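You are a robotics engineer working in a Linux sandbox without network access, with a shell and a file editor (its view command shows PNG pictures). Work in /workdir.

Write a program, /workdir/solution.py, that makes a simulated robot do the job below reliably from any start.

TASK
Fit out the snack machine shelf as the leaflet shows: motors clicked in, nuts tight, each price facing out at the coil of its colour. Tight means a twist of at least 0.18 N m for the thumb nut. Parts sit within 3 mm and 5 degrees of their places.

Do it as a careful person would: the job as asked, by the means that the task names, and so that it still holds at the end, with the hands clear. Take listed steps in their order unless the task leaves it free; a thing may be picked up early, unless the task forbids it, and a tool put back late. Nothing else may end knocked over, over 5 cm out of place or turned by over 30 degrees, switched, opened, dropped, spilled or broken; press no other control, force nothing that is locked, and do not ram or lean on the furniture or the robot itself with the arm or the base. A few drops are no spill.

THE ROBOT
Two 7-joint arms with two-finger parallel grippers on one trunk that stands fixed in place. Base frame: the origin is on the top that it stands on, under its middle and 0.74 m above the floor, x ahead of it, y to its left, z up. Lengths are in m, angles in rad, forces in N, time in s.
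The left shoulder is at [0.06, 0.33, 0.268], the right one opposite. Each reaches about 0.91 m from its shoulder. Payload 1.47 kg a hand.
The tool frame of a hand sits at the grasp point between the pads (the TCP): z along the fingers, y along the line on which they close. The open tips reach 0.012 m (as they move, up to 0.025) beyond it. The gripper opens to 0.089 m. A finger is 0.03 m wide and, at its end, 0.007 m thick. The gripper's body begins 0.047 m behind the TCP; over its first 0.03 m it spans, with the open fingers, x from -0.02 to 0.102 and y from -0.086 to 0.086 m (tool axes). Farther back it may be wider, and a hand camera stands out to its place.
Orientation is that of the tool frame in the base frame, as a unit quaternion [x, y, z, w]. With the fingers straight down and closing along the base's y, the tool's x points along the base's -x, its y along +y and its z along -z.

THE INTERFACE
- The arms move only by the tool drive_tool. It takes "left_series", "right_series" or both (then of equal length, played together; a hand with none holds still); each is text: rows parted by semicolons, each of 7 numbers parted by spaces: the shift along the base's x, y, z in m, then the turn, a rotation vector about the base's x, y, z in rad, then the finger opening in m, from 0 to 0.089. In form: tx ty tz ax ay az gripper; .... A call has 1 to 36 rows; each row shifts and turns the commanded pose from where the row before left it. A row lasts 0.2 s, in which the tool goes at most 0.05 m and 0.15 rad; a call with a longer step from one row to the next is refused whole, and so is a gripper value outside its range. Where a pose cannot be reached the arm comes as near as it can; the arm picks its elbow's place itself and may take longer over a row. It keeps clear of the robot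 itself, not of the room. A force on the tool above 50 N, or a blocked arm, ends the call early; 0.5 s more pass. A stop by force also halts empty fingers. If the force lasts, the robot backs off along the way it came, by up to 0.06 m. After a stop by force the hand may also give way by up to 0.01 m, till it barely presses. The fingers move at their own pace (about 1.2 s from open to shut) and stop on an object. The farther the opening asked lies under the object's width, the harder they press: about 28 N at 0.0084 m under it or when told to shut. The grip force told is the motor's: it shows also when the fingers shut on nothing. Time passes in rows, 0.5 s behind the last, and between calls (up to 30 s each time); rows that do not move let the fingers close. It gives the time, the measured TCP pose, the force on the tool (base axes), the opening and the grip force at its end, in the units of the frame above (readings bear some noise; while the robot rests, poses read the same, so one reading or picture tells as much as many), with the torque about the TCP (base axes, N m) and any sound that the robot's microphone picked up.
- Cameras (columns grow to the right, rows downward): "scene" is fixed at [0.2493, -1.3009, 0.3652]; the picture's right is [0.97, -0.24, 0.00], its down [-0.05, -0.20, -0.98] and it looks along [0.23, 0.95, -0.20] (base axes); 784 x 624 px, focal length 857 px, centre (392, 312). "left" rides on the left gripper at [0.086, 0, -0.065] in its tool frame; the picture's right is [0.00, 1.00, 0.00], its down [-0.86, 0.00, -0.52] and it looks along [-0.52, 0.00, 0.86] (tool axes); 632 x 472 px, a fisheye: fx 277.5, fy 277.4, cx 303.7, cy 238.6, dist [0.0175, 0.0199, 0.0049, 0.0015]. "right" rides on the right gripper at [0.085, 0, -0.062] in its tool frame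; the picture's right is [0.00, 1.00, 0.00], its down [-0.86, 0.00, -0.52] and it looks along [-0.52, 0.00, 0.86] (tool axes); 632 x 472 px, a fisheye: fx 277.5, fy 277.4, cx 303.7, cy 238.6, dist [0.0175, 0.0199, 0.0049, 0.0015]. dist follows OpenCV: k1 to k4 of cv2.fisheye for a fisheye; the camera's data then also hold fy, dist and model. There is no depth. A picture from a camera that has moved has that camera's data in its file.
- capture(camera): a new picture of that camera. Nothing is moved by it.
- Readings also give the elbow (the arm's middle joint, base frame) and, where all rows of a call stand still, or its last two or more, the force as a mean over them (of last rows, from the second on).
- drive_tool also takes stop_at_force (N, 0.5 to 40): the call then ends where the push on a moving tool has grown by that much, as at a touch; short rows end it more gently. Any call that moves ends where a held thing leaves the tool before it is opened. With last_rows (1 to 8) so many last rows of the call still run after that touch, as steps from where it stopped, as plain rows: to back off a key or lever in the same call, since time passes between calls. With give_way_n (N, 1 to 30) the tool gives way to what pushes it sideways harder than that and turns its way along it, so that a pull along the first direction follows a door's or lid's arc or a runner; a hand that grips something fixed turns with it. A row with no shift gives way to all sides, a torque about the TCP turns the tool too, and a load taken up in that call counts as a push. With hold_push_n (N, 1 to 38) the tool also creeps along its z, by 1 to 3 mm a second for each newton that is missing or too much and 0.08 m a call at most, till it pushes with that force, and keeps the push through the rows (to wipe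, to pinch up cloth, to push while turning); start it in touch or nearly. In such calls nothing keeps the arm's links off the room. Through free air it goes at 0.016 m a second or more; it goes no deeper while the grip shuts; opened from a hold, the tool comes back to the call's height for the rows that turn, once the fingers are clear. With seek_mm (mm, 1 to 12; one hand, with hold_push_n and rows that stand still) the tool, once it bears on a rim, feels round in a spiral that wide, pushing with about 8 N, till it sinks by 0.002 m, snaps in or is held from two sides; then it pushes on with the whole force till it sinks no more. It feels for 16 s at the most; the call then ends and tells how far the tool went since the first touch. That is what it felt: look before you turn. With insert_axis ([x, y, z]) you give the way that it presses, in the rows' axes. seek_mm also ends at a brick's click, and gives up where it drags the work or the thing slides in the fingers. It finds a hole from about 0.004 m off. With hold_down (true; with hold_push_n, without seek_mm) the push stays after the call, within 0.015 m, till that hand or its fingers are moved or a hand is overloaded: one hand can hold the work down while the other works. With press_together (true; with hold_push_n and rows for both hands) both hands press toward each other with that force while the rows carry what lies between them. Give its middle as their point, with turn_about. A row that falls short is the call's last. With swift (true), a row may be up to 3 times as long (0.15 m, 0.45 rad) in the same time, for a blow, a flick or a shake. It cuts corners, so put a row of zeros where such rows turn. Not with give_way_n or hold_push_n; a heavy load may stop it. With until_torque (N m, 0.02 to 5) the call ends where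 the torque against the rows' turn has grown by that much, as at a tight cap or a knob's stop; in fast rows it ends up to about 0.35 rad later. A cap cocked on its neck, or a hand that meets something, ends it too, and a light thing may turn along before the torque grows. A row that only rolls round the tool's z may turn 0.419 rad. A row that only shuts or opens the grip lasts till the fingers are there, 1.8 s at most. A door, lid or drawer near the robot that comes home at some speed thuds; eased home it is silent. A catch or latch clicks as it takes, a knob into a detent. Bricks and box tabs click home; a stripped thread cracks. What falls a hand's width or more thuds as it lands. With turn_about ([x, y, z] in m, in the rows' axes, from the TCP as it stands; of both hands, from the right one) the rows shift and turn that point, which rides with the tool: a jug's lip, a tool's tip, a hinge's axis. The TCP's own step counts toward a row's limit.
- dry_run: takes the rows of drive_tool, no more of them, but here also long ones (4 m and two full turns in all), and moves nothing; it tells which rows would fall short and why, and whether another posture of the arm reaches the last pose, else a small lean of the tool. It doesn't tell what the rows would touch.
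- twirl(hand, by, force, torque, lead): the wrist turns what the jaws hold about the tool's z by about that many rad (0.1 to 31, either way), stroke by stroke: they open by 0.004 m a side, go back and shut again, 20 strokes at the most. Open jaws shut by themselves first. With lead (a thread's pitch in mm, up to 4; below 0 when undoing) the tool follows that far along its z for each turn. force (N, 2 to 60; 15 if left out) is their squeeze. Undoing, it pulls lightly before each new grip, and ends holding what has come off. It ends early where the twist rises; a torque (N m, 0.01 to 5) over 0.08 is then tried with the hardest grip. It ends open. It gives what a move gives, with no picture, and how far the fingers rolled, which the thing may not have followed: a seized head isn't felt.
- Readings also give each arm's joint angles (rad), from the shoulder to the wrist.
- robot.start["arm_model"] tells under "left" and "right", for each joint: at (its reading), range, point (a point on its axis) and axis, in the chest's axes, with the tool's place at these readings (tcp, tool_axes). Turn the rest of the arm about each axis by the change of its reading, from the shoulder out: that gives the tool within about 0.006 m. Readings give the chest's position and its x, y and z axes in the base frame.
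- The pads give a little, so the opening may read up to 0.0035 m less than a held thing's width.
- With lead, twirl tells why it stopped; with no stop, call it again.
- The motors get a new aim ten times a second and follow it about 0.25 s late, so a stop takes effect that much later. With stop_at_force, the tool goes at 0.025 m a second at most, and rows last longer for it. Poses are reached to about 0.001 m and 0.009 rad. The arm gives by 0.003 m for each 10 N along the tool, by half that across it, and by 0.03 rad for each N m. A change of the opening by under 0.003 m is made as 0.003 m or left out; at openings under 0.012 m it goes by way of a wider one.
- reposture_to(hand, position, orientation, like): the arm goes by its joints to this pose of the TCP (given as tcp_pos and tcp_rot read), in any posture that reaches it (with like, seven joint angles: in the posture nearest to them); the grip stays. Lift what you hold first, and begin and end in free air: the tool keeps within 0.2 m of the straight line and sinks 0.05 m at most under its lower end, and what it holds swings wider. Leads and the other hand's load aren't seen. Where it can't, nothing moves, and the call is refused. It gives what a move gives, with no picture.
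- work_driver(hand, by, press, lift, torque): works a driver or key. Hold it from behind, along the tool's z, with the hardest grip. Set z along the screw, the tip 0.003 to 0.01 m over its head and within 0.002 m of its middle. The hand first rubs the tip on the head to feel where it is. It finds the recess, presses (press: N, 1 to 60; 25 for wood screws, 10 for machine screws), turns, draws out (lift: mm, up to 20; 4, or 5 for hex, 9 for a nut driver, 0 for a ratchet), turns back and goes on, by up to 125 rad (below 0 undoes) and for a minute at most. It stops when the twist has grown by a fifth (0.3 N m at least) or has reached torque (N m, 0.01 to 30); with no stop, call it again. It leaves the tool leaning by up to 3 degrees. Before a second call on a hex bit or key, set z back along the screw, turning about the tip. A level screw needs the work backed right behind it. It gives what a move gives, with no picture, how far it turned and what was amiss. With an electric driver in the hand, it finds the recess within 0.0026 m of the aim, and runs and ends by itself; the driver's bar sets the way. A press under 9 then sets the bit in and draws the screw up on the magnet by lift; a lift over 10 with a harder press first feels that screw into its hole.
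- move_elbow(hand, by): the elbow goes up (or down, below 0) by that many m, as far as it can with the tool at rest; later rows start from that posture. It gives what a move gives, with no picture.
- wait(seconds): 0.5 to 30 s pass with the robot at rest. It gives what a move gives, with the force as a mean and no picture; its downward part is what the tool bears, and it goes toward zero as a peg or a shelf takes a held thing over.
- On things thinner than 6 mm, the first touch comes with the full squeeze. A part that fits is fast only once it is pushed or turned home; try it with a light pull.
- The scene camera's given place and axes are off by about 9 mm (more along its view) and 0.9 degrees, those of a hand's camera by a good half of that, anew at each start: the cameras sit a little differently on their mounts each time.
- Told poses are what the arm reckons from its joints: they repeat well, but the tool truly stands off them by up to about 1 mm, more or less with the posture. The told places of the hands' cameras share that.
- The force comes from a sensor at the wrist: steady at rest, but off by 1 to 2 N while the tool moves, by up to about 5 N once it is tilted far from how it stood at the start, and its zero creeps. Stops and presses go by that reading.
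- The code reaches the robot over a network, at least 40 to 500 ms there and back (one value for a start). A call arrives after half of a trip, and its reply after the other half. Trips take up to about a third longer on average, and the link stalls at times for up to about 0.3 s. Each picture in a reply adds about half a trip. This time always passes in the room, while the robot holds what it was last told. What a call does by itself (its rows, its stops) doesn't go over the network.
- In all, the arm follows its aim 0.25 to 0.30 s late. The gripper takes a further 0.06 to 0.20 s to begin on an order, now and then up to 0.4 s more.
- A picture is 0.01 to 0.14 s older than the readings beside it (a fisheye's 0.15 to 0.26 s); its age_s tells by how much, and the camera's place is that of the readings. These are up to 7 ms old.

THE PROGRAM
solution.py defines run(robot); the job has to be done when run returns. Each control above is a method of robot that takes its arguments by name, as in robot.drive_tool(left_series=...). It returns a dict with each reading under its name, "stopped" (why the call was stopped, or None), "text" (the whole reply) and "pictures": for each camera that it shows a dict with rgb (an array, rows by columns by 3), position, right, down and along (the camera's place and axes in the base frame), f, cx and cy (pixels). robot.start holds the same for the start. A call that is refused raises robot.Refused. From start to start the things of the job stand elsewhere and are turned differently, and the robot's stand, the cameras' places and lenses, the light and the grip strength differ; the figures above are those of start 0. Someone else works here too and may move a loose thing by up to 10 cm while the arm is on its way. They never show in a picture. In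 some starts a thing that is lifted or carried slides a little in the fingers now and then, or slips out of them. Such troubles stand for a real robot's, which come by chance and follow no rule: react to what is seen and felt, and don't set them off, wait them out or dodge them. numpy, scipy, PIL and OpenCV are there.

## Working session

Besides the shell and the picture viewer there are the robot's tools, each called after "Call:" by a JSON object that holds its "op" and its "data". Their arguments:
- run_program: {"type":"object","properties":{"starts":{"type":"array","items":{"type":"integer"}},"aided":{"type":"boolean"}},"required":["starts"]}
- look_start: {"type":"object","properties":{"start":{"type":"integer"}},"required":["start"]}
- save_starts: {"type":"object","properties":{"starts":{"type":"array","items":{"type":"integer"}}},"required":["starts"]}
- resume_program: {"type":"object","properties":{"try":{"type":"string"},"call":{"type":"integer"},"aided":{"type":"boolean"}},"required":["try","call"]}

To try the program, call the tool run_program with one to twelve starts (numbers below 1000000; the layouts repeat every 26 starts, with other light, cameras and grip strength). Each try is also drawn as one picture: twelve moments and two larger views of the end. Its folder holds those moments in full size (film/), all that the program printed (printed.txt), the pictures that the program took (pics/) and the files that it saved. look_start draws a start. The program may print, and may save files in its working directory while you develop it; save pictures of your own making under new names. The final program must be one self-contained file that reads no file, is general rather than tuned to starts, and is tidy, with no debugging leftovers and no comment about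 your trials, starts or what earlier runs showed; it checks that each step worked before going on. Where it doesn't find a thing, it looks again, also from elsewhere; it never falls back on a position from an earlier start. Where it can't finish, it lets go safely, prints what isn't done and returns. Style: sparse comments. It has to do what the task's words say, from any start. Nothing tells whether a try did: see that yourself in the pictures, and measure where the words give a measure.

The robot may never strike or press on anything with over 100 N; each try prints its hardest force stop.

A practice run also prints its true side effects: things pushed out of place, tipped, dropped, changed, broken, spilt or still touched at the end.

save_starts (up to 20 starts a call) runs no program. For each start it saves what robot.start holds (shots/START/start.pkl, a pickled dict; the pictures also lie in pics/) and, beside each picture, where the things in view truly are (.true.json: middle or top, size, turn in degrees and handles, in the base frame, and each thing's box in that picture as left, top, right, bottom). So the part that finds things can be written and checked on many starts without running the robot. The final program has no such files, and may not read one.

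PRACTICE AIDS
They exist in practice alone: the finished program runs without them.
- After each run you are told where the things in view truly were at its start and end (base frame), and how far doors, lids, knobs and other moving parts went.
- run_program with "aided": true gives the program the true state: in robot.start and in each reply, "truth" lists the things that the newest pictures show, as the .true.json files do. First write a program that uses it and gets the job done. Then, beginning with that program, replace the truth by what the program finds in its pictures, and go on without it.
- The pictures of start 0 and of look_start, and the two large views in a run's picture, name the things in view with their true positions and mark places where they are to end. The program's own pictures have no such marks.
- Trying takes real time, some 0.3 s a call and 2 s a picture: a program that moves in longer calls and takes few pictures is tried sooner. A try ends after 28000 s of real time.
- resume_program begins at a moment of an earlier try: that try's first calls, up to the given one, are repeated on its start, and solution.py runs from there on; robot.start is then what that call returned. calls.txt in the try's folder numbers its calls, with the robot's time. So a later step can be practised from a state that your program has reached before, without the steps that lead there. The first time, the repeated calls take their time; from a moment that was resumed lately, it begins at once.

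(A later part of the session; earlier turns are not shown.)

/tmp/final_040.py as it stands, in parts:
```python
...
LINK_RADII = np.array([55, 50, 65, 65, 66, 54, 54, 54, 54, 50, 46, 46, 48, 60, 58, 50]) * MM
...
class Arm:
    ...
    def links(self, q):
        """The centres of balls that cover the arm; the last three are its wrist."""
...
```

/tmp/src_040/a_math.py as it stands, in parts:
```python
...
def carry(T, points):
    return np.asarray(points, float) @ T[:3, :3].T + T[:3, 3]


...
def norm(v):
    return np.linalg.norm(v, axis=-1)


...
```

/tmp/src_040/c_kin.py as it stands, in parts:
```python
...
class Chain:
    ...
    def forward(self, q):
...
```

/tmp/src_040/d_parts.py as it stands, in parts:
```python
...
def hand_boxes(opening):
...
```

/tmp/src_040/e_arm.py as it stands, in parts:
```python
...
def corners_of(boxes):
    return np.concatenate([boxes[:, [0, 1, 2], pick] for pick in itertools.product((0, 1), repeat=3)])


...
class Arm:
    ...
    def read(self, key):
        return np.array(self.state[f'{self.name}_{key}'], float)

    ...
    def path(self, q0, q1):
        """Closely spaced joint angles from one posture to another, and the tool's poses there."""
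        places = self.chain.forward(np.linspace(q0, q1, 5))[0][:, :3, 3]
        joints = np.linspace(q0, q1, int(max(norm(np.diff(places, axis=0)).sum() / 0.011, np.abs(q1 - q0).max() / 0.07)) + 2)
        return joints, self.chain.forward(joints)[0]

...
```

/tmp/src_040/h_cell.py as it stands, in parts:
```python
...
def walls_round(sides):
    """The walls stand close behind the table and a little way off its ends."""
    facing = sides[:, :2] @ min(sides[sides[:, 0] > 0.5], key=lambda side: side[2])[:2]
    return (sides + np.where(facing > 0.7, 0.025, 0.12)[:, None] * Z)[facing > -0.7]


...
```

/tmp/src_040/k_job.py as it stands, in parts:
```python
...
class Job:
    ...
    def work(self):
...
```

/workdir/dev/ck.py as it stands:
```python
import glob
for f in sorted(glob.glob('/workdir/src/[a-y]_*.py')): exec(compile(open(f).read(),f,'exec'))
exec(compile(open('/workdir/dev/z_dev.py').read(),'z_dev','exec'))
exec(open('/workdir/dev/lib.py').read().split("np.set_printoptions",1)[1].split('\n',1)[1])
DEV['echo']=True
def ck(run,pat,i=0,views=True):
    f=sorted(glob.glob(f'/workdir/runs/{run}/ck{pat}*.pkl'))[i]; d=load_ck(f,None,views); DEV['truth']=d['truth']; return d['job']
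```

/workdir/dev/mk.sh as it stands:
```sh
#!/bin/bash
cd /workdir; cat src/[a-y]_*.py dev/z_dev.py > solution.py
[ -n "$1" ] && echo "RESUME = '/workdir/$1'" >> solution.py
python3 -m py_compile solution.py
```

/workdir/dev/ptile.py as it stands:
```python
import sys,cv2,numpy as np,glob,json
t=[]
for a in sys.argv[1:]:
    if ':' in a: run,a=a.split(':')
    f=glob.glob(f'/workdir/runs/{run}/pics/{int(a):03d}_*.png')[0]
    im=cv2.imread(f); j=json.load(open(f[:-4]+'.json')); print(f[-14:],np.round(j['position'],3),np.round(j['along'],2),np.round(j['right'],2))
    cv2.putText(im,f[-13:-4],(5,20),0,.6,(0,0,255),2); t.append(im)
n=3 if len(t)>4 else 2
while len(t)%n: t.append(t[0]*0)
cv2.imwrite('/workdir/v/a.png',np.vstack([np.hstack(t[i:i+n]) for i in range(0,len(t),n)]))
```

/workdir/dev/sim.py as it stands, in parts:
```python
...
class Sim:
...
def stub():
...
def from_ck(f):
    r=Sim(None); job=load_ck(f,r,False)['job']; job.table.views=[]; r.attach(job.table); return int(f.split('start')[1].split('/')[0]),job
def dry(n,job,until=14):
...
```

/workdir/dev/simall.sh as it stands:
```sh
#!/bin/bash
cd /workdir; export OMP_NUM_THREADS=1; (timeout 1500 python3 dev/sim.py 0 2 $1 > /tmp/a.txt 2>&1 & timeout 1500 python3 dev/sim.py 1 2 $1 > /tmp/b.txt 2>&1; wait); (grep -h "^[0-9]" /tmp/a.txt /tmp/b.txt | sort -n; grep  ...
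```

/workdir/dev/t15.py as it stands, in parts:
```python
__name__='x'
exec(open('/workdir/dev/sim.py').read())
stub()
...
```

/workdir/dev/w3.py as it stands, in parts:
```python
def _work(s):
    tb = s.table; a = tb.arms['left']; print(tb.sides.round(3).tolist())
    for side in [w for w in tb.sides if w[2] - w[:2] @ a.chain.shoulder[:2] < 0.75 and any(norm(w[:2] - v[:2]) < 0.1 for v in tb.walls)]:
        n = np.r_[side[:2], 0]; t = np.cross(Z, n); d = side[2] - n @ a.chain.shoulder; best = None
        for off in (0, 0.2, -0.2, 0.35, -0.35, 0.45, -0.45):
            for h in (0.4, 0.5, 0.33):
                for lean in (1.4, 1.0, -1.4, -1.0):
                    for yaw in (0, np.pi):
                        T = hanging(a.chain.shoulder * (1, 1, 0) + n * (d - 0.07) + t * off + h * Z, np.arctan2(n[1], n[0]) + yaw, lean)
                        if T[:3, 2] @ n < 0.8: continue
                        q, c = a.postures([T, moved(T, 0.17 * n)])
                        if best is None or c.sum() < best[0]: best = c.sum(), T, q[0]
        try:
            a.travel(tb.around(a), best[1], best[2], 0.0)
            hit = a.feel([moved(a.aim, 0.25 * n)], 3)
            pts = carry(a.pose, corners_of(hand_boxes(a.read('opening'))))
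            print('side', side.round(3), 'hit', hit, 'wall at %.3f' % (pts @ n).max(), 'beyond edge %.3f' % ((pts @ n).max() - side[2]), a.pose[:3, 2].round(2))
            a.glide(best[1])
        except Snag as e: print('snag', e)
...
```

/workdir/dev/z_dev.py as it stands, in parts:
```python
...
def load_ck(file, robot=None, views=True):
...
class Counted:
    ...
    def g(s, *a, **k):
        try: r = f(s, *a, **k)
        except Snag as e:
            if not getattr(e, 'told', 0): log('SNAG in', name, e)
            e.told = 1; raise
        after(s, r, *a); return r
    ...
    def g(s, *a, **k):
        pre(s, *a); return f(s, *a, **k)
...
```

Call:
{"op": "resume_program", "data": {"try": "041_start126", "call": 76}}

```text
start 126: the program ran to its end; ended at 181 s after 12 calls; force stops 1, the hardest at 66 N; side effects: none; picture: runs/044_start126/film.png
truly, at the start (base frame, m): snack machine shelf middle [0.409, -0.159, 0.039], turned -48.0 degrees; lane divider middle [0.117, 0.217, 0.036], turned -42.0 degrees; lane divider middle [0.15, 0.187, 0.036], turned -42.0 degrees; red snack coil middle [0.212, 0.002, 0.028], turned -44.0 degrees; red price tag middle [0.564, -0.437, 0.021], turned -53.0 degrees; yellow snack coil middle [0.214, 0.135, 0.028], turned -52.0 degrees; yellow price tag middle [0.477, -0.504, 0.021], turned -53.0 degrees; green snack coil middle [0.278, -0.052, 0.028], turned -49.0 degrees; green price tag middle [0.521, -0.471, 0.021], turned -53.0 degrees; motor cover middle [0.779, -0.208, 0.011], turned 140.0 degrees; coil motor middle [0.384, -0.44, 0.02], turned -127.0 degrees; coil motor middle [0.467, -0.37, 0.029], turned -13.0 degrees; coil motor middle [0.579, -0.239, 0.02], turned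 -82.0 degrees; thumb nut middle [0.731, -0.518, 0.008], turned -48.0 degrees; thumb nut middle [0.616, -0.33, 0.008], turned -154.0 degrees; leaflet middle [0.554, 0.045, 0.133], turned -45.0 degrees
truly, at the end (base frame, m): snack machine shelf middle [0.409, -0.159, 0.039], turned -48.0 degrees; lane divider middle [0.117, 0.217, 0.036], turned -42.0 degrees; lane divider middle [0.15, 0.187, 0.036], turned -42.0 degrees; red snack coil middle [0.212, 0.002, 0.028], turned -44.0 degrees; red price tag middle [0.564, -0.437, 0.021], turned -53.0 degrees; yellow snack coil middle [0.214, 0.135, 0.028], turned -52.0 degrees; yellow price tag middle [0.477, -0.504, 0.021], turned -53.0 degrees; green snack coil middle [0.278, -0.052, 0.028], turned -49.0 degrees; green price tag middle [0.521, -0.471, 0.021], turned -53.0 degrees; motor cover middle [0.779, -0.208, 0.011], turned 140.0 degrees; coil motor middle [0.384, -0.44, 0.02], turned -127.0 degrees; coil motor middle [0.467, -0.37, 0.029], turned -13.0 degrees; coil motor middle [0.579, -0.239, 0.02], turned -82.0 degrees; thumb nut middle [0.731, -0.518, 0.008], turned -48.0 degrees; thumb nut middle [0.616, -0.33, 0.008], turned -154.0 degrees; price tag holder middle [0.521, -0.471, 0.008], turned -53.0 degrees
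[[0.707, 0.707, 0.592], [-0.707, 0.707, 0.295], [-0.707, -0.707, 0.256], [0.707, -0.707, 1.098]]
snag stopped (left hand): the force on the tool passed its limit at 66 N (the readings are from after the stop); the commanded pose is now the measured one
side [-0.71  0.71  0.29] hit True wall at 0.449 beyond edge 0.154 [-0.59  0.6  -0.54]
Not done: divider, divider, motor, motor, motor, red coil, yellow coil, green coil, cover, thumb nut, thumb nut, red price tag, yellow price tag, green price tag
```

```bash
cd /workdir; cut -c1-200 runs/044_start126/log.txt; cat > dev/w4.py <<'E'
exec(open('/workdir/dev/ck.py').read())
print(hand_boxes(0.0).round(3).reshape(-1,6))
E
python3 dev/w4.py
```

```text
77 t144 c2   . repos l 1r  [422.9, 298.7, 432.2] F [0.2, 0.4, 0.0] op 13.6   
78 t147 c2   . repos l 1r  [345.3, 433.0, 476.9] F [0.2, 0.1, -0.5] op 13.6   
79 t150 c2   . repos l 1r  [347.4, 468.2, 513.6] F [-5.4, -4.0, -0.4] op 14.4  stopped (left hand): the force on the tool passed its limit at 66 N (the readings are from after the stop); th 
80 t151 c6   . repos l 1r  [315.0, 343.6, 476.6] F [-0.1, 0.5, -0.2] op 13.6   
81 t158 c6   . repos l 1r  [229.2, 169.9, 398.4] F [0.3, 0.3, 0.1] op 13.6   
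82 t160 c6   . repos l 1r  [47.9, 119.0, 349.4] F [0.5, -0.6, -0.3] op 13.6   
83 t162 c6   . repos l 1r  [-105.8, 213.2, 329.1] F [0.8, -1.3, -1.2] op 13.6   
84 t163 c6   . drive l 2r  [-105.6, 213.0, 330.5] F [0.7, -1.5, -1.0] op 0.0   
85 t165 c6   . drive l 36r {'stop_at_force': 3} [-206.4, 313.9, 329.5] F [0.9, -1.5, -0.9] op 0.0   
86 t173 c6   . drive l 27r {'stop_at_force': 3} [-244.5, 351.3, 330.1] F [1.4, -1.5, -0.4] op 0.0  stopped in row 16 (left hand): the force on the tool changed by as much as was asked; the commanded p
87 t177 c6   . drive l 7r  [-104.5, 213.2, 329.5] F [0.8, -1.3, -0.9] op 0.0   
88 t179 c6   . drive r 3r  [482.9, -500.3, 200.1] F [1.1, 0.1, 0.1] op 88.8   
88 t180 c6 END done 0 MB 166
[[-0.02  0.02  0.    0.01 -0.01  0.02]
 [-0.01  0.01  0.    0.01  0.02  0.02]
 [-0.01  0.01  0.    0.01 -0.01  0.02]
 [-0.02  0.02  0.    0.02 -0.05 -0.01]
 [-0.01  0.01  0.    0.04 -0.06 -0.04]
 [-0.02  0.02 -0.01 -0.   -0.01  0.02]
 [-0.01  0.01 -0.01 -0.    0.02  0.02]
 [-0.01  0.01 -0.01 -0.   -0.01  0.02]
 [-0.02  0.02 -0.02  0.   -0.05 -0.01]
 [-0.01  0.01 -0.04  0.   -0.06 -0.04]
 [-0.02  0.02 -0.06  0.06 -0.08 -0.04]
 [-0.04  0.04 -0.06  0.06 -0.16 -0.07]
 [ 0.02  0.1  -0.02  0.02 -0.14 -0.04]
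 [-0.07 -0.02 -0.03  0.03 -0.14 -0.09]]
```

View /workdir/runs/044_start126/film.png

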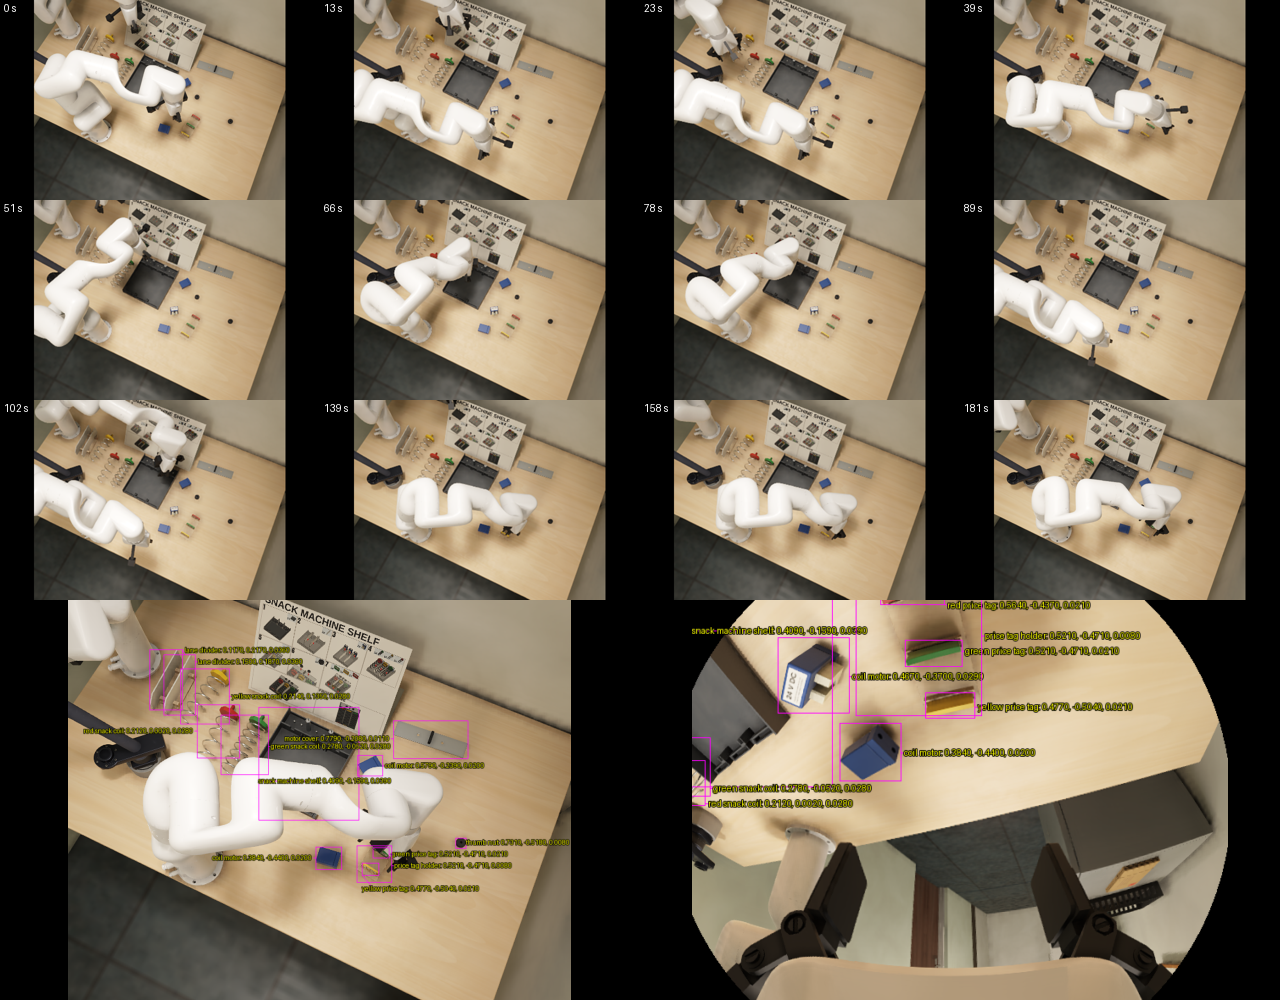

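```bash
cd /workdir; sed -i 's/    tb = s.table; a = tb.arms\[.left.\]; print(tb.sides.round(3).tolist())/&; tb.walls[:, 2] -= 0.05/; s/(d - 0.07)/(d - 0.1)/; s/moved(T, 0.17 \* n)/moved(T, 0.2 * n)/; s/0.25 \* n/0.3 * n/' dev/w3.py; dev/mk.sh runs/041_start126/ck0076_try00.pkl; cat dev/w3.py >> solution.py; grep -n "def hand_boxes" -A22 src/d_parts.py
```

```text
18:def hand_boxes(opening):
19-    o, t = opening / MM / 2, tip(opening) / MM
20-    finger = [((-15.6, 15.6), (o, o + 7), (t - 39, t - 2)), ((-13.6, 13.6), (o, o + 7), (t - 2, t)),
21-              ((-7.7, 7.7), (o, o + 14), (t - 39, t - 7.3)),
22-              ((-17, 17), (max(o - 16, 0), o + 22), (-50, t - 37)), ((-12, 12), (0, o + 36), (-60, min(t - 50, -36)))]
23-    body = [((-22, 22), (-64 - 0.55 * o, 64 + 0.55 * o), (-82, -45)), ((-42, 42), (-55, 55), (-160, -75)),
24-            ((20, 105), (-19, 19), (-135, -44)), ((-66, -20), (-26, 26), (-135, -86))]
25-    return np.array(finger + [(x, (-y[1], -y[0]), z) for x, y, z in finger] + body) * MM
26-
27-
28-def finger_shape(opening):
29-    o, t = opening / MM / 2, tip(opening) / MM
30-    plate = [(s * x, z) for s in (1, -1) for x, z in ((13.6, t), (15.6, t - 2), (15.6, t - 39))]
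31-    return Shape([solid for s in (1, -1) for solid in (
32-        prism(plate, 1, (s * (o + 0.2), s * (o + 7)), BLACK),
33-        box((-7.7, 7.7), (s * (o + 7), s * (o + 13.9)), (t - 39, t - 7.3), BLACK))], 2.0)
34-
35-
36-class Grasp:
37-    def __init__(self, pose, width, gapes, cost, firm):
38-        self.pose, self.width, self.gapes, self.cost, self.firm = pose, width * MM, np.array(gapes) * MM, cost, firm
39-
40-
```

Call:
{"op": "resume_program", "data": {"try": "041_start126", "call": 76}}

```text
start 126: the program ran to its end; ended at 182 s after 12 calls; force stops 0; side effects: none; picture: runs/045_start126/film.png
truly, at the start (base frame, m): snack machine shelf middle [0.409, -0.159, 0.039], turned -48.0 degrees; lane divider middle [0.117, 0.217, 0.036], turned -42.0 degrees; lane divider middle [0.15, 0.187, 0.036], turned -42.0 degrees; red snack coil middle [0.212, 0.002, 0.028], turned -44.0 degrees; red price tag middle [0.564, -0.437, 0.021], turned -53.0 degrees; yellow snack coil middle [0.214, 0.135, 0.028], turned -52.0 degrees; yellow price tag middle [0.477, -0.504, 0.021], turned -53.0 degrees; green snack coil middle [0.278, -0.052, 0.028], turned -49.0 degrees; green price tag middle [0.521, -0.471, 0.021], turned -53.0 degrees; motor cover middle [0.779, -0.208, 0.011], turned 140.0 degrees; coil motor middle [0.384, -0.44, 0.02], turned -127.0 degrees; coil motor middle [0.467, -0.37, 0.029], turned -13.0 degrees; coil motor middle [0.579, -0.239, 0.02], turned -82.0 degrees; thumb nut middle [0.731, -0.518, 0.008], turned -48.0 degrees; thumb nut middle [0.616, -0.33, 0.008], turned -154.0 degrees; leaflet middle [0.554, 0.045, 0.133], turned -45.0 degrees
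truly, at the end (base frame, m): snack machine shelf middle [0.409, -0.159, 0.039], turned -48.0 degrees; lane divider middle [0.117, 0.217, 0.036], turned -42.0 degrees; lane divider middle [0.15, 0.187, 0.036], turned -42.0 degrees; red snack coil middle [0.212, 0.002, 0.028], turned -44.0 degrees; red price tag middle [0.564, -0.437, 0.021], turned -53.0 degrees; yellow snack coil middle [0.214, 0.135, 0.028], turned -52.0 degrees; yellow price tag middle [0.477, -0.504, 0.021], turned -53.0 degrees; green snack coil middle [0.278, -0.052, 0.028], turned -49.0 degrees; green price tag middle [0.521, -0.471, 0.021], turned -53.0 degrees; motor cover middle [0.779, -0.208, 0.011], turned 140.0 degrees; coil motor middle [0.384, -0.44, 0.02], turned -127.0 degrees; coil motor middle [0.467, -0.37, 0.029], turned -13.0 degrees; coil motor middle [0.579, -0.239, 0.02], turned -82.0 degrees; thumb nut middle [0.731, -0.518, 0.008], turned -48.0 degrees; thumb nut middle [0.616, -0.33, 0.008], turned -154.0 degrees; price tag holder middle [0.521, -0.471, 0.008], turned -53.0 degrees
[[0.707, 0.707, 0.592], [-0.707, 0.707, 0.295], [-0.707, -0.707, 0.256], [0.707, -0.707, 1.098]]
snag stopped (left hand): the arm was blocked (forearm on something outside); the commanded pose is now the measured one
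side [-0.71  0.71  0.29] hit True wall at 0.449 beyond edge 0.154 [-0.6   0.6  -0.54]
Not done: divider, divider, motor, motor, motor, red coil, yellow coil, green coil, cover, thumb nut, thumb nut, red price tag, yellow price tag, green price tag
```

```bash
cd /workdir; cut -c1-200 runs/045_start126/log.txt; dev/mk.sh runs/041_start132/ck0072_try00.pkl; cat dev/w3.py >> solution.py
```

```text
77 t144 c3   . drive l 2r  [423.6, 120.0, 395.3] F [0.0, 0.0, 0.0] op 13.6   
78 t148 c3   . repos l 1r  [311.0, 368.9, 610.6] F [0.1, -0.1, 0.0] op 13.6   
79 t150 c3   . repos l 1r  [266.7, 416.9, 581.8] F [-0.1, -0.1, -0.3] op 13.6  stopped (left hand): the arm was blocked (forearm on something outside); the commanded pose is now the measure 
80 t154 c4   . drive l 3r  [265.6, 417.1, 652.4] F [0.4, 0.2, -0.3] op 13.6   
81 t157 c4   . repos l 1r  [263.5, 218.3, 502.7] F [0.3, 0.6, 0.1] op 13.6   
82 t159 c4   . repos l 1r  [94.2, 123.2, 388.7] F [0.1, -1.3, -0.3] op 13.6   
83 t161 c4   . repos l 1r  [-85.0, 192.0, 330.0] F [0.7, -1.5, -0.8] op 13.6   
84 t163 c4   . drive l 2r  [-84.6, 191.6, 330.3] F [0.7, -1.6, -0.5] op 0.0   
85 t164 c4   . drive l 36r {'stop_at_force': 3} [-184.4, 292.3, 329.9] F [0.9, -1.6, -0.7] op 0.0   
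86 t172 c4   . drive l 36r {'stop_at_force': 3} [-244.8, 351.1, 330.2] F [1.0, -2.1, -0.6] op 0.0  stopped in row 23 (left hand): the force on the tool changed by as much as was asked; the commanded p
87 t178 c4   . drive l 8r  [-82.8, 192.1, 330.3] F [0.4, -1.4, -0.8] op 0.0   
88 t180 c4   . drive r 3r  [483.3, -499.7, 200.5] F [1.5, -0.3, -0.2] op 88.8   
88 t182 c4 END done 0 MB 167
```

Call:
{"op": "resume_program", "data": {"try": "041_start132", "call": 72}}

```text
start 132: the program ran to its end; ended at 149 s after 11 calls; force stops 0; side effects: none; picture: runs/046_start132/film.png
truly, at the start (base frame, m): snack machine shelf middle [0.388, -0.215, 0.039], turned -96.0 degrees; lane divider middle [0.491, 0.297, 0.036], turned -104.0 degrees; lane divider middle [0.48, 0.254, 0.036], turned -104.0 degrees; red snack coil middle [0.402, 0.06, 0.028], turned -88.0 degrees; red price tag middle [0.385, -0.521, 0.021], turned -113.0 degrees; yellow snack coil middle [0.455, 0.153, 0.028], turned -81.0 degrees; yellow price tag middle [0.283, -0.479, 0.021], turned -113.0 degrees; green snack coil middle [0.329, -0.03, 0.028], turned -94.0 degrees; green price tag middle [0.334, -0.5, 0.021], turned -113.0 degrees; motor cover middle [0.492, -0.574, 0.011], turned 110.0 degrees; coil motor middle [0.181, -0.442, 0.02], turned 167.0 degrees; coil motor middle [0.302, -0.4, 0.029], turned -76.0 degrees; coil motor middle [0.534, -0.401, 0.02], turned -68.0 degrees; thumb nut middle [0.277, -0.653, 0.008], turned -128.0 degrees; thumb nut middle [0.322, -0.597, 0.008], turned 56.0 degrees; leaflet middle [0.654, -0.137, 0.133], turned -94.0 degrees
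truly, at the end (base frame, m): snack machine shelf middle [0.388, -0.215, 0.039], turned -96.0 degrees; lane divider middle [0.491, 0.297, 0.036], turned -104.0 degrees; lane divider middle [0.48, 0.254, 0.036], turned -104.0 degrees; red snack coil middle [0.402, 0.06, 0.028], turned -88.0 degrees; red price tag middle [0.385, -0.521, 0.021], turned -113.0 degrees; yellow snack coil middle [0.455, 0.153, 0.028], turned -81.0 degrees; yellow price tag middle [0.283, -0.479, 0.021], turned -113.0 degrees; green snack coil middle [0.329, -0.03, 0.028], turned -94.0 degrees; green price tag middle [0.334, -0.5, 0.021], turned -113.0 degrees; motor cover middle [0.492, -0.574, 0.011], turned 110.0 degrees; coil motor middle [0.181, -0.442, 0.02], turned 167.0 degrees; coil motor middle [0.302, -0.4, 0.029], turned -76.0 degrees; coil motor middle [0.534, -0.401, 0.02], turned -68.0 degrees; thumb nut middle [0.277, -0.653, 0.008], turned -128.0 degrees; thumb nut middle [0.322, -0.597, 0.008], turned 56.0 degrees; price tag holder middle [0.334, -0.5, 0.008], turned -113.0 degrees
[[1.0, 0.0, 0.785], [0.0, 1.0, 0.489], [-1.0, 0.0, 0.059], [-0.0, -1.0, 0.9]]
side [1.   0.   0.79] hit True wall at 0.798 beyond edge 0.013 [ 0.84 -0.   -0.54]
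side [0.   1.   0.49] hit True wall at 0.648 beyond edge 0.159 [ 0.    0.84 -0.54]
Not done: divider, divider, motor, motor, motor, red coil, yellow coil, green coil, cover, thumb nut, thumb nut, red price tag, yellow price tag, green price tag
```

```bash
cd /workdir; tail -12 runs/045_start126/calls.txt; cat > solution.py <<'E'
import pickle
def run(robot):
    pickle.dump({k: v for k, v in robot.start.items() if k != 'pictures'}, open('state.pkl', 'wb'))
    print(robot.start['text'][:900])
    robot.capture(camera='scene'); robot.capture(camera='left')
E
```

```text
77 148.0 s drive_tool
78 150.5 s reposture_to
79 153.8 s reposture_to
80 157.3 s drive_tool
81 159.1 s reposture_to
82 161.0 s reposture_to
83 162.7 s reposture_to
84 164.3 s drive_tool
85 172.4 s drive_tool
86 177.8 s drive_tool
87 180.4 s drive_tool
88 181.9 s drive_tool
```

Call:
{"op": "resume_program", "data": {"try": "045_start126", "call": 79}}

```text
start 126: the program ran to its end; ended at 155 s after 2 calls; force stops 0; side effects: none; picture: runs/047_start126/film.png
truly, at the start (base frame, m): snack machine shelf middle [0.409, -0.159, 0.039], turned -48.0 degrees; lane divider middle [0.117, 0.217, 0.036], turned -42.0 degrees; lane divider middle [0.15, 0.187, 0.036], turned -42.0 degrees; red snack coil middle [0.212, 0.002, 0.028], turned -44.0 degrees; red price tag middle [0.564, -0.437, 0.021], turned -53.0 degrees; yellow snack coil middle [0.214, 0.135, 0.028], turned -52.0 degrees; yellow price tag middle [0.477, -0.504, 0.021], turned -53.0 degrees; green snack coil middle [0.278, -0.052, 0.028], turned -49.0 degrees; green price tag middle [0.521, -0.471, 0.021], turned -53.0 degrees; motor cover middle [0.779, -0.208, 0.011], turned 140.0 degrees; coil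 motor middle [0.384, -0.44, 0.02], turned -127.0 degrees; coil motor middle [0.467, -0.37, 0.029], turned -13.0 degrees; coil motor middle [0.579, -0.239, 0.02], turned -82.0 degrees; thumb nut middle [0.731, -0.518, 0.008], turned -48.0 degrees; thumb nut middle [0.616, -0.33, 0.008], turned -154.0 degrees; leaflet middle [0.554, 0.045, 0.133], turned -45.0 degrees
truly, at the end (base frame, m): snack machine shelf middle [0.409, -0.159, 0.039], turned -48.0 degrees; lane divider middle [0.117, 0.217, 0.036], turned -42.0 degrees; lane divider middle [0.15, 0.187, 0.036], turned -42.0 degrees; red snack coil middle [0.212, 0.002, 0.028], turned -44.0 degrees; red price tag middle [0.564, -0.437, 0.021], turned -53.0 degrees; yellow snack coil middle [0.214, 0.135, 0.028], turned -52.0 degrees; yellow price tag middle [0.477, -0.504, 0.021], turned -53.0 degrees; green snack coil middle [0.278, -0.052, 0.028], turned -49.0 degrees; green price tag middle [0.521, -0.471, 0.021], turned -53.0 degrees; motor cover middle [0.779, -0.208, 0.011], turned 140.0 degrees; coil motor middle [0.384, -0.44, 0.02], turned -127.0 degrees; coil motor middle [0.467, -0.37, 0.029], turned -13.0 degrees; coil motor middle [0.579, -0.239, 0.02], turned -82.0 degrees; thumb nut middle [0.731, -0.518, 0.008], turned -48.0 degrees; price tag holder middle [0.521, -0.471, 0.008], turned -53.0 degrees
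time: 153.8
left_tcp_pos: [0.2664, 0.4169, 0.5817]
left_tcp_rot: [0.932, -0.219, 0.221, -0.187]
left_wrist_force: [-0.1, -0.1, -0.3]
left_moment: [0.02, -0.04, 0.02]
left_opening: 0.0136
left_grip_force: 0.1
left_joint angles: [-0.007, -0.949, -0.047, 1.88, -0.271, 1.66, -0.607]
left_elbow: [-0.1479, 0.331, 0.4809]
right_tcp_pos: [0.4839, -0.4996, 0.1101]
right_tcp_rot: [0.966, 0.19, -0.172, 0.035]
right_wrist_force: [1.3, -0.3, 0.0]
right_moment: [0.05, 0.17, -0.04]
right_opening: 0.0888
right_grip_force: 0.1
right_joint angles: [-0.305, 0.311, 0.028, 1.979, -0.248, 1.145, -0.531]
right_elbow: [0.1929, -0.3711, 0.531]
the left forearm leant on something, up to 114 N
chest position: [0.0001, -0.0, 0.2681]
chest axes: [[1.0, 0.0, 0.0], [0.0, 1.0, 0.0], [0.0, 0.0, 1.0]]
hardest press of base, trunk or arm so far: 113 N
stops so far: 1
stopped (left hand): the arm was blocked (forearm on so
```

```bash
cd /workdir; cp /tmp/final_040.py solution.py; ls runs/047_start126/pics; cat > dev/w4.py <<'E'
exec(open('/workdir/dev/ck.py').read())
np.set_printoptions(precision=3)
job=ck('041_start126','0076_try',0,False); tb=job.table; tb.state.update(pickle.load(open('/workdir/runs/047_start126/state.pkl','rb'))); a=tb.arms['left']
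c=a.links(a.joints)[0]; print(a.joints); print(np.c_[c,c[:,:2]@tb.sides[0,:2]+LINK_RADII])
ims=[cv2.imread(f) for f in sorted(glob.glob('/workdir/runs/047_start126/pics/*.png'))[-2:]]
cv2.imwrite('/workdir/v/a.png',np.hstack([cv2.resize(i,(int(i.shape[1]*600/i.shape[0]),600)) for i in ims]))
E
python3 dev/w4.py
```

```text
103_scene.json
103_scene.png
104_left.json
104_left.png
[-0.007 -0.949 -0.047  1.88  -0.271  1.66  -0.607]
[[ 0.06   0.382  0.268  0.367]
 [-0.012  0.37   0.319  0.303]
 [-0.047  0.329  0.345  0.265]
 [-0.13   0.329  0.405  0.205]
 [-0.148  0.331  0.481  0.196]
 [-0.145  0.267  0.484  0.14 ]
 [-0.138  0.271  0.538  0.149]
 [-0.13   0.281  0.592  0.161]
 [-0.132  0.336  0.59   0.198]
 [-0.072  0.339  0.634  0.239]
 [-0.021  0.328  0.668  0.263]
 [ 0.034  0.297  0.697  0.28 ]
 [ 0.089  0.308  0.74   0.329]
 [ 0.081  0.349  0.748  0.364]
 [ 0.148  0.356  0.782  0.415]
 [ 0.185  0.375  0.719  0.446]]
```

View /workdir/v/a.png

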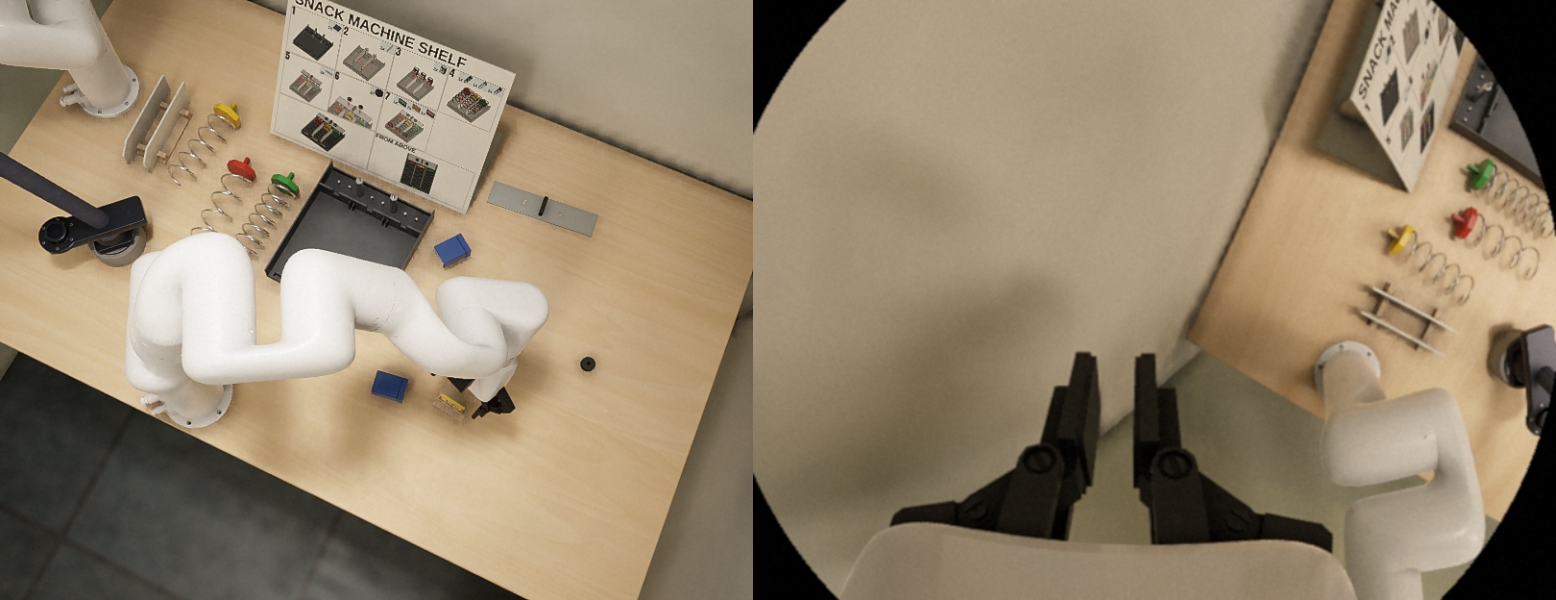

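```bash
cd /workdir; cat > dev/w5.py <<'E'
import sys; sys.argv=['x']; __name__='w5'
exec(open('/workdir/dev/sim.py').read())
np.set_printoptions(precision=3)
_rp=Sim.reposture_to
def rp(s,hand,position,orientation,like):
    a=s.tb.arms[hand]; c=a.links(np.array(like))[0]
    print('repos',np.round(position,3),np.round(like,2),'back %.3f side %.3f'%tuple((c[:,:2]@s.tb.sides[i,:2]+LINK_RADII).max() for i in (0,1)), 'hand %.3f'%(carry(a.chain.forward(np.array(like))[0][0],corners_of(hand_boxes(.014)))[:,:2]@s.tb.sides[0,:2]).max()); return _rp(s,hand,position,orientation,like)
Sim.reposture_to=rp
src=open('/workdir/dev/w3.py').read()
for s_ in (src, src.replace('; tb.walls[:, 2] -= 0.05','').replace('d - 0.1)','d - 0.07)').replace('0.2 * n','0.17 * n').replace('0.3 * n','0.25 * n')):
    exec(s_)
    n,job=from_ck('/workdir/runs/041_start126/ck0076_try00.pkl'); print(job.table.arms['left'].joints); job.work()
E
python3 dev/w5.py
```

```text
[ 0.522 -0.194  0.003  1.869 -0.002  1.466 -1.299]
[[0.707, 0.707, 0.592], [-0.707, 0.707, 0.295], [-0.707, -0.707, 0.256], [0.707, -0.707, 1.098]]
repos [0.31  0.369 0.611] [-0.16 -0.57  0.    1.45 -0.    1.93 -1.45] back 0.488 side 0.330 hand 0.536
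repos [0.257 0.43  0.57 ] [-0.47 -1.05  0.    2.02 -0.    1.51 -0.73] back 0.440 side 0.327 hand 0.517
repos [0.213 0.483 0.5  ] [-0.78 -1.53  0.    2.58 -0.    1.09  0.  ] back 0.403 side 0.298 hand 0.520
side [0.707 0.707 0.592] hit False wall at 0.820 beyond edge 0.228 [ 0.6   0.6  -0.54]
snag no clear way
[ 0.522 -0.194  0.003  1.869 -0.002  1.466 -1.299]
[[0.707, 0.707, 0.592], [-0.707, 0.707, 0.295], [-0.707, -0.707, 0.256], [0.707, -0.707, 1.098]]
repos [0.423 0.298 0.431] [ 0.09 -0.61  0.    2.11  0.    1.31 -0.87] back 0.525 side 0.358 hand 0.570
repos [0.345 0.434 0.477] [-0.35 -1.02  0.    2.35 -0.    1.15 -0.43] back 0.508 side 0.351 hand 0.588
repos [0.234 0.504 0.5  ] [-0.78 -1.44  0.    2.59 -0.    0.99  0.  ] back 0.433 side 0.298 hand 0.550
side [0.707 0.707 0.592] hit False wall at 0.800 beyond edge 0.208 [ 0.6   0.6  -0.54]
repos [0.273 0.288 0.35 ] [-0.2  -1.08  0.    2.53  0.35  1.57 -0.96] back 0.476 side 0.386 hand 0.472
repos [0.086 0.149 0.364] [ 0.38 -0.73  0.    2.47  0.69  2.15 -1.93] back 0.413 side 0.401 hand 0.326
repos [-0.016  0.152  0.347] [ 0.97 -0.71  0.    2.51  0.7   2.08 -2.12] back 0.382 side 0.406 hand 0.228
repos [-0.105  0.213  0.33 ] [ 1.56 -0.69  0.    2.54  0.71  2.01 -2.3 ] back 0.445 side 0.394 hand 0.144
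side [-0.707  0.707  0.295] hit False wall at 0.503 beyond edge 0.208 [-0.6   0.6  -0.54]
```

```bash
cd /workdir; python3 dev/ptile.py 041_start126:019 030; cat > dev/w6.py <<'E'
exec(open('/workdir/dev/ck.py').read())
np.set_printoptions(precision=3)
rows=[]
for run in sorted(glob.glob('/workdir/runs/0[2-4]*_start*')):
    fs=sorted(glob.glob(run+'/ck*.pkl'))
    if len(fs)<40: continue
    best=[(9,),(9,),(9,)]
    for f in fs[14::1]:
        try: tb=load_ck(f,None,False)['job'].table
        except Exception as e: break
        if not len(tb.sides): continue
        W=walls_round(tb.sides); back=np.isclose(np.array([w[2]-min(tb.sides,key=lambda s:norm(s[:2]-w[:2]))[2] for w in W]),.025)
        W=W+np.where(back,-.013,.032)[:,None]*Z
        for a in tb.arms.values():
            c=a.links(a.joints)[0]; g=((W[:,2]-c[:,:2]@W[:,:2].T)-LINK_RADII[:,None]).min(0)
            r=norm(c[-3,:2]-a.chain.shoulder[:2])
            for i,v in enumerate((g[back].min(),g[~back].min(),r)): best[i]=min(best[i],(round(v,3),a.name[0]+os.path.basename(f)[2:6]))
    print(os.path.basename(run),*best,flush=True)
E
timeout 550 python3 dev/w6.py 2>&1 | sed 's/np.float64//g'
```

```text
s/019_left.png [ 0.181 -0.127  0.394] [-0.11  0.42 -0.9 ] [-0.97 -0.26  0.  ]
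s/030_left.png [0.372 0.129 0.372] [-0.49  0.41 -0.77] [-0.64 -0.76  0.  ]
020_start1 ((-0.004), 'r0136') ((0.125), 'l0482') ((0.145), 'r0390')
020_start10 ((0.191), 'l0272') ((0.068), 'l0297') ((0.117), 'r0314')
020_start12 ((0.037), 'l0341') ((0.127), 'l0297') ((0.123), 'l0187')
020_start4 ((0.038), 'l0491') ((0.134), 'l0418') ((0.153), 'r0491')
020_start7 ((0.044), 'l0129') ((0.127), 'l0498') ((0.14), 'r0472')
020_start8 ((0.125), 'r0252') ((0.059), 'l0209') ((0.123), 'l0112')
021_start32 ((0.038), 'l0136') ((0.047), 'l0074') ((0.166), 'l0074')
021_start35 ((0.225), 'r0130') ((0.082), 'l0421') ((0.123), 'l0072')
021_start36 ((0.129), 'r0196') ((0.082), 'l0404') ((0.125), 'l0073')
021_start40 ((0.009), 'l0317') ((0.011), 'l0371') ((0.124), 'r0110')
021_start41 ((0.224), 'r0174') ((-0.002), 'l0094') ((0.124), 'l0094')
022_start26 ((0.097), 'l0080') ((0.054), 'l0104') ((0.177), 'l0104')
022_start35 ((0.077), 'l0123') ((0.079), 'l0150') ((0.123), 'l0188')
023_start28 ((0.227), 'l0075') ((0.182), 'l0131') ((0.145), 'r0206')
023_start35 ((0.246), 'l0074') ((0.082), 'l0135') ((0.124), 'l0088')
023_start39 ((0.04), 'l0159') ((0.177), 'l0114') ((0.123), 'r0134')
023_start42 ((0.036), 'l0198') ((0.034), 'l0090') ((0.145), 'l0116')
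025_start52 ((0.021), 'l0106') ((0.06), 'l0284') ((0.124), 'l0304')
025_start54 ((0.045), 'l0493') ((0.056), 'l0589') ((0.123), 'l0898')
025_start58 ((0.037), 'l0109') ((0.048), 'l0080') ((0.168), 'l0080')
025_start63 ((0.037), 'l0425') ((0.036), 'l0090') ((0.152), 'r0519')
025_start65 ((0.04), 'l0178') ((0.109), 'l0375') ((0.16), 'l0117')
025_start66 ((0.04), 'l0199') ((0.039), 'l0135') ((0.125), 'l0441')
025_start68 ((0.048), 'l0145') ((0.032), 'l0128') ((0.125), 'l0340')
025_start69 ((0.055), 'l0525') ((0.035), 'l0153') ((0.124), 'l0334')
026_start70 ((0.048), 'l0266') ((0.133), 'l0313') ((0.123), 'l0169')
026_start71 ((0.043), 'l0307') ((0.039), 'l0084') ((0.163), 'l0084')
026_start72 ((0.157), 'r0237') ((0.233), 'r0232') ((0.14), 'r0076')
026_start73 ((0.065), 'l0317') ((0.036), 'l0115') ((0.125), 'l0317')
026_start74 ((0.013), 'l0121') ((0.034), 'l0086') ((0.123), 'l0374')
026_start75 ((0.035), 'l0168') ((0.119), 'l0428') ((0.123), 'l0458')
026_start76 ((0.12), 'r0356') ((0.099), 'r0259') ((0.124), 'l0081')
026_start77 ((0.03), 'l0075') ((0.078), 'l0142') ((0.144), 'r0430')
032_start106 ((0.125), 'r0174') ((0.154), 'l0262') ((0.133), 'r0236')
032_start109 ((0.036), 'l0307') ((0.032), 'l0115') ((0.16), 'l0115')
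032_start128 ((0.073), 'r0275') ((0.106), 'l0082') ((0.124), 'l0107')
032_start65 ((0.038), 'l0392') ((0.141), 'l0331') ((0.159), 'l0124')
032_start72 ((0.066), 'r0213') ((0.191), 'r0261') ((0.131), 'r0090')
032_start75 ((0.036), 'l0169') ((0.126), 'l0091') ((0.17), 'l0091')
041_start126 ((-0.001), 'l0170') ((0.035), 'l0085') ((0.125), 'l0382')
041_start132 ((0.074), 'r0191') ((0.143), 'l0107') ((0.133), 'r0253')
```

View /workdir/v/a.png

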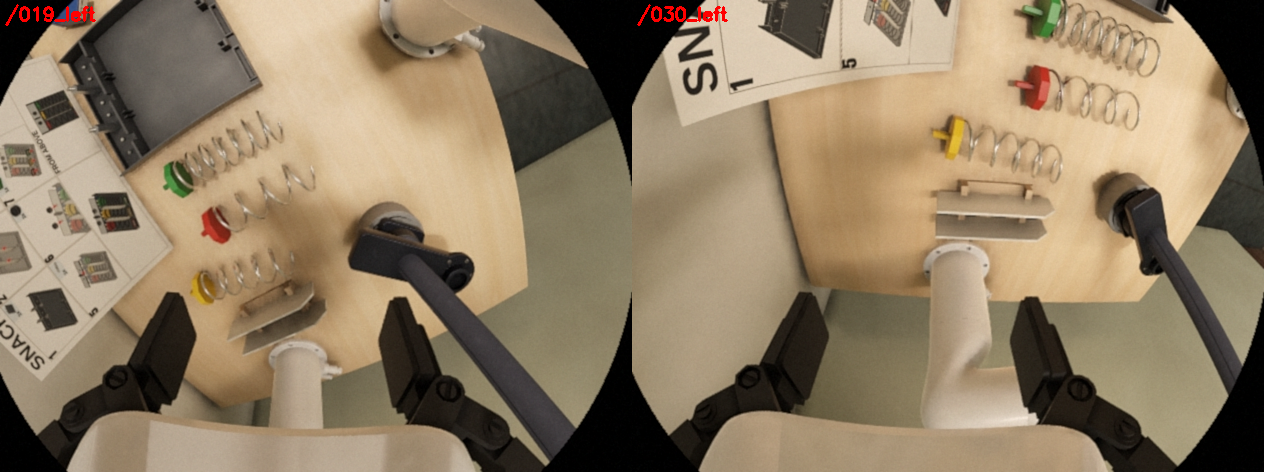

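```bash
cd /workdir; cat dev/ed.py; (time dev/simall.sh) > /tmp/sim_before.txt 2>&1; tail -4 /tmp/sim_before.txt | cut -c1-200; wc -l /tmp/sim_before.txt
```

```text
def sub(f,a,b):
    f='/workdir/src/'+f if '/' not in f else f
    s=open(f).read(); assert s.count(a)==1,(f,s.count(a),a); open(f,'w').write(s.replace(a,b))
def cut(f,a,z,b):
    """replace from the start of a up to (not including) z"""
    f='/workdir/src/'+f if '/' not in f else f
    s=open(f).read(); assert s.count(a)==1,(f,s.count(a),a); i=s.index(a); j=len(s) if z is None else s.index(z,i+1); open(f,'w').write(s[:i]+b+s[j:])

real	0m0.689s
user	0m1.185s
sys	0m0.133s
12 /tmp/sim_before.txt
```

```bash
cd /workdir; cat /tmp/sim_before.txt; grep -n "SURVEYS" dev/*.py | head; tail -5 /tmp/a.txt
```

```text
                                                                  ~~~~~~~~~~~^^^
  File "<string>", line 44, in load_fitted
  File "<string>", line 23, in load_survey
FileNotFoundError: [Errno 2] No such file or directory: '/workdir/runs/014_start1/survey.pkl'
                                                                  ~~~~~~~~~~~^^^
  File "<string>", line 44, in load_fitted
  File "<string>", line 23, in load_survey
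FileNotFoundError: [Errno 2] No such file or directory: '/workdir/runs/014_start18/survey.pkl'

real	0m0.689s
user	0m1.185s
sys	0m0.133s
dev/lib.py:45:SURVEYS=sorted(glob.glob('/workdir/runs/015*/survey.pkl'),key=lambda f:int(f.split('start')[1].split('/')[0]))+['/workdir/runs/014_start1/survey.pkl','/workdir/runs/014_start18/survey.pkl']
dev/sim.py:95:    for f in SURVEYS[int(sys.argv[1])::int(sys.argv[2])]: dry(*from_survey(f))
dev/t10.py:4:n,job=from_survey(SURVEYS[4]); Sim.check=lambda *a:None
dev/t11.py:3:n,job=from_survey([f for f in SURVEYS if 'start10' in f][0]); tb=job.table
dev/t14.py:4:f=[f for f in SURVEYS if 'start10/' in f][0]
dev/t15.py:12:    dry(*from_survey([f for f in SURVEYS if f'start{n}/' in f][0]),5)
dev/t4.py:3:n,job=from_survey(SURVEYS[int(sys.argv[1])]); tb=job.table
dev/t5.py:3:n,job=from_survey([f for f in SURVEYS if f.endswith(f'start{sys.argv[1]}/survey.pkl')][0]); tb=job.table
dev/t6.py:4:    n,job=from_survey([f for f in SURVEYS if f.endswith(f'start{n}/survey.pkl')][0]); tb=job.table
dev/t7.py:12:n,job=from_survey(SURVEYS[0]); tb=job.table; a=tb.arms['left']; ar=tb.around(a)
    n=int(f.split('start')[1].split('/')[0]); cams,views,things,D=load_fitted(f); cache=f.replace('survey','sides')
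                                                                  ~~~~~~~~~~~^^^
  File "<string>", line 44, in load_fitted
  File "<string>", line 23, in load_survey
FileNotFoundError: [Errno 2] No such file or directory: '/workdir/runs/014_start1/survey.pkl'
```

```bash
cd /workdir; cat > dev/sim2.py <<'E'
import sys; __name__='s2'
exec(open('/workdir/dev/sim.py').read())
stub()
fs={}
for f in sorted(glob.glob('/workdir/runs/*/ck*_try00.pkl')):
    n=int(f.split('start')[1].split('/')[0]); r=f.split('/')[-2]
    if n not in fs or fs[n].split('/')[-2]!=r: fs[n]=f
_rep=Sim.reply
def rep(s,h,**k):
    a=s.tb.arms[h]; qs=np.linspace(s.prev.get(h,s.q[h]),s.q[h],8); s.prev[h]=s.q[h]; c=a.links(qs)
    s.wall=min(s.wall,((s.W[:,2]-c[...,:2]@s.W[:,:2].T).min(-1)-LINK_RADII).min()); s.over=min(s.over,norm(c[:,-3,:2]-a.chain.shoulder[:2]).min())
    return _rep(s,h,**k)
Sim.reply=rep
want=[int(a) for a in sys.argv[3:]] or sorted(fs,key=lambda n:(n%26,n))
for n in want[int(sys.argv[1])::int(sys.argv[2])]:
    try: _,job=from_ck(fs[n])
    except Exception as e: print('#',n,repr(e)[:80]); continue
    tb=job.table; r=tb.robot; tb.walls=walls_round(tb.sides); tb.floor=0.0
    facing=tb.sides[:,:2]@min(tb.sides[tb.sides[:,0]>.5],key=lambda s:s[2])[:2]
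    r.W=(tb.sides+np.where(facing>.7,.012,.152)[:,None]*Z)[facing>-.7]; r.prev={}; r.wall=r.over=9
    dry(n,job); print(n,'WALL %.0f over %.0f time %.0f'%(r.wall*1e3,r.over*1e3,r.time),flush=True)
E
cat > dev/simall.sh <<'E'
#!/bin/bash
cd /workdir; export OMP_NUM_THREADS=1; (timeout 3000 python3 dev/sim2.py 0 2 "$@" > /tmp/a.txt 2>&1 & timeout 3000 python3 dev/sim2.py 1 2 "$@" > /tmp/b.txt 2>&1; wait); (grep -h "^[0-9]" /tmp/a.txt /tmp/b.txt | sort -s -n -k1,1; grep -v "^[0-9]" /tmp/a.txt | tail -4;  grep -v "^[0-9]" /tmp/b.txt | tail -4) | cut -c1-420
E
ls runs/*/ck*_try00.pkl | cut -d/ -f2 | sort -u | wc -l; time dev/simall.sh 126 132
```

```text
42
126 65s div:L7,s0.6/23,v0.9 div:L11,s0.6/23,v0.9 mot:R4 mot:r13,R4 mot:r14,R4 coi:R2 coi:R3 coi:R6 cov:R3 nut:R2,[the nut does not get tight],[cannot find the shelf],[cannot find the shelf],[cannot find the shelf],[cannot find the shelf],FAIL nut:[cannot find the shelf],[cannot find the shelf],[cannot find the shelf],[cannot find the shelf],[cannot find the shelf],FAIL tag:[cannot find the shelf],[cannot find the she
126 WALL 2 over 124 time 467
132 89s div:L2,s0.9/24,v0.9 div:L2,s0.9/24,v0.9 mot:R4 mot:r10,R4 mot:r3,[the handover missed],r4,[the handover missed],r4,[the handover missed],FAIL coi:R2 coi:L2 coi:R6 cov:R3 nut:R2,[the nut does not get tight],[cannot find the shelf],[cannot find the shelf],[cannot find the shelf],[cannot find the shelf],FAIL nut:[cannot find the shelf],[cannot find the shelf],[cannot find the shelf],[cannot find the shelf],[cann
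132 WALL 69 over 181 time 641
real	1m29.630s
user	2m34.334s
sys	0m0.156s
```

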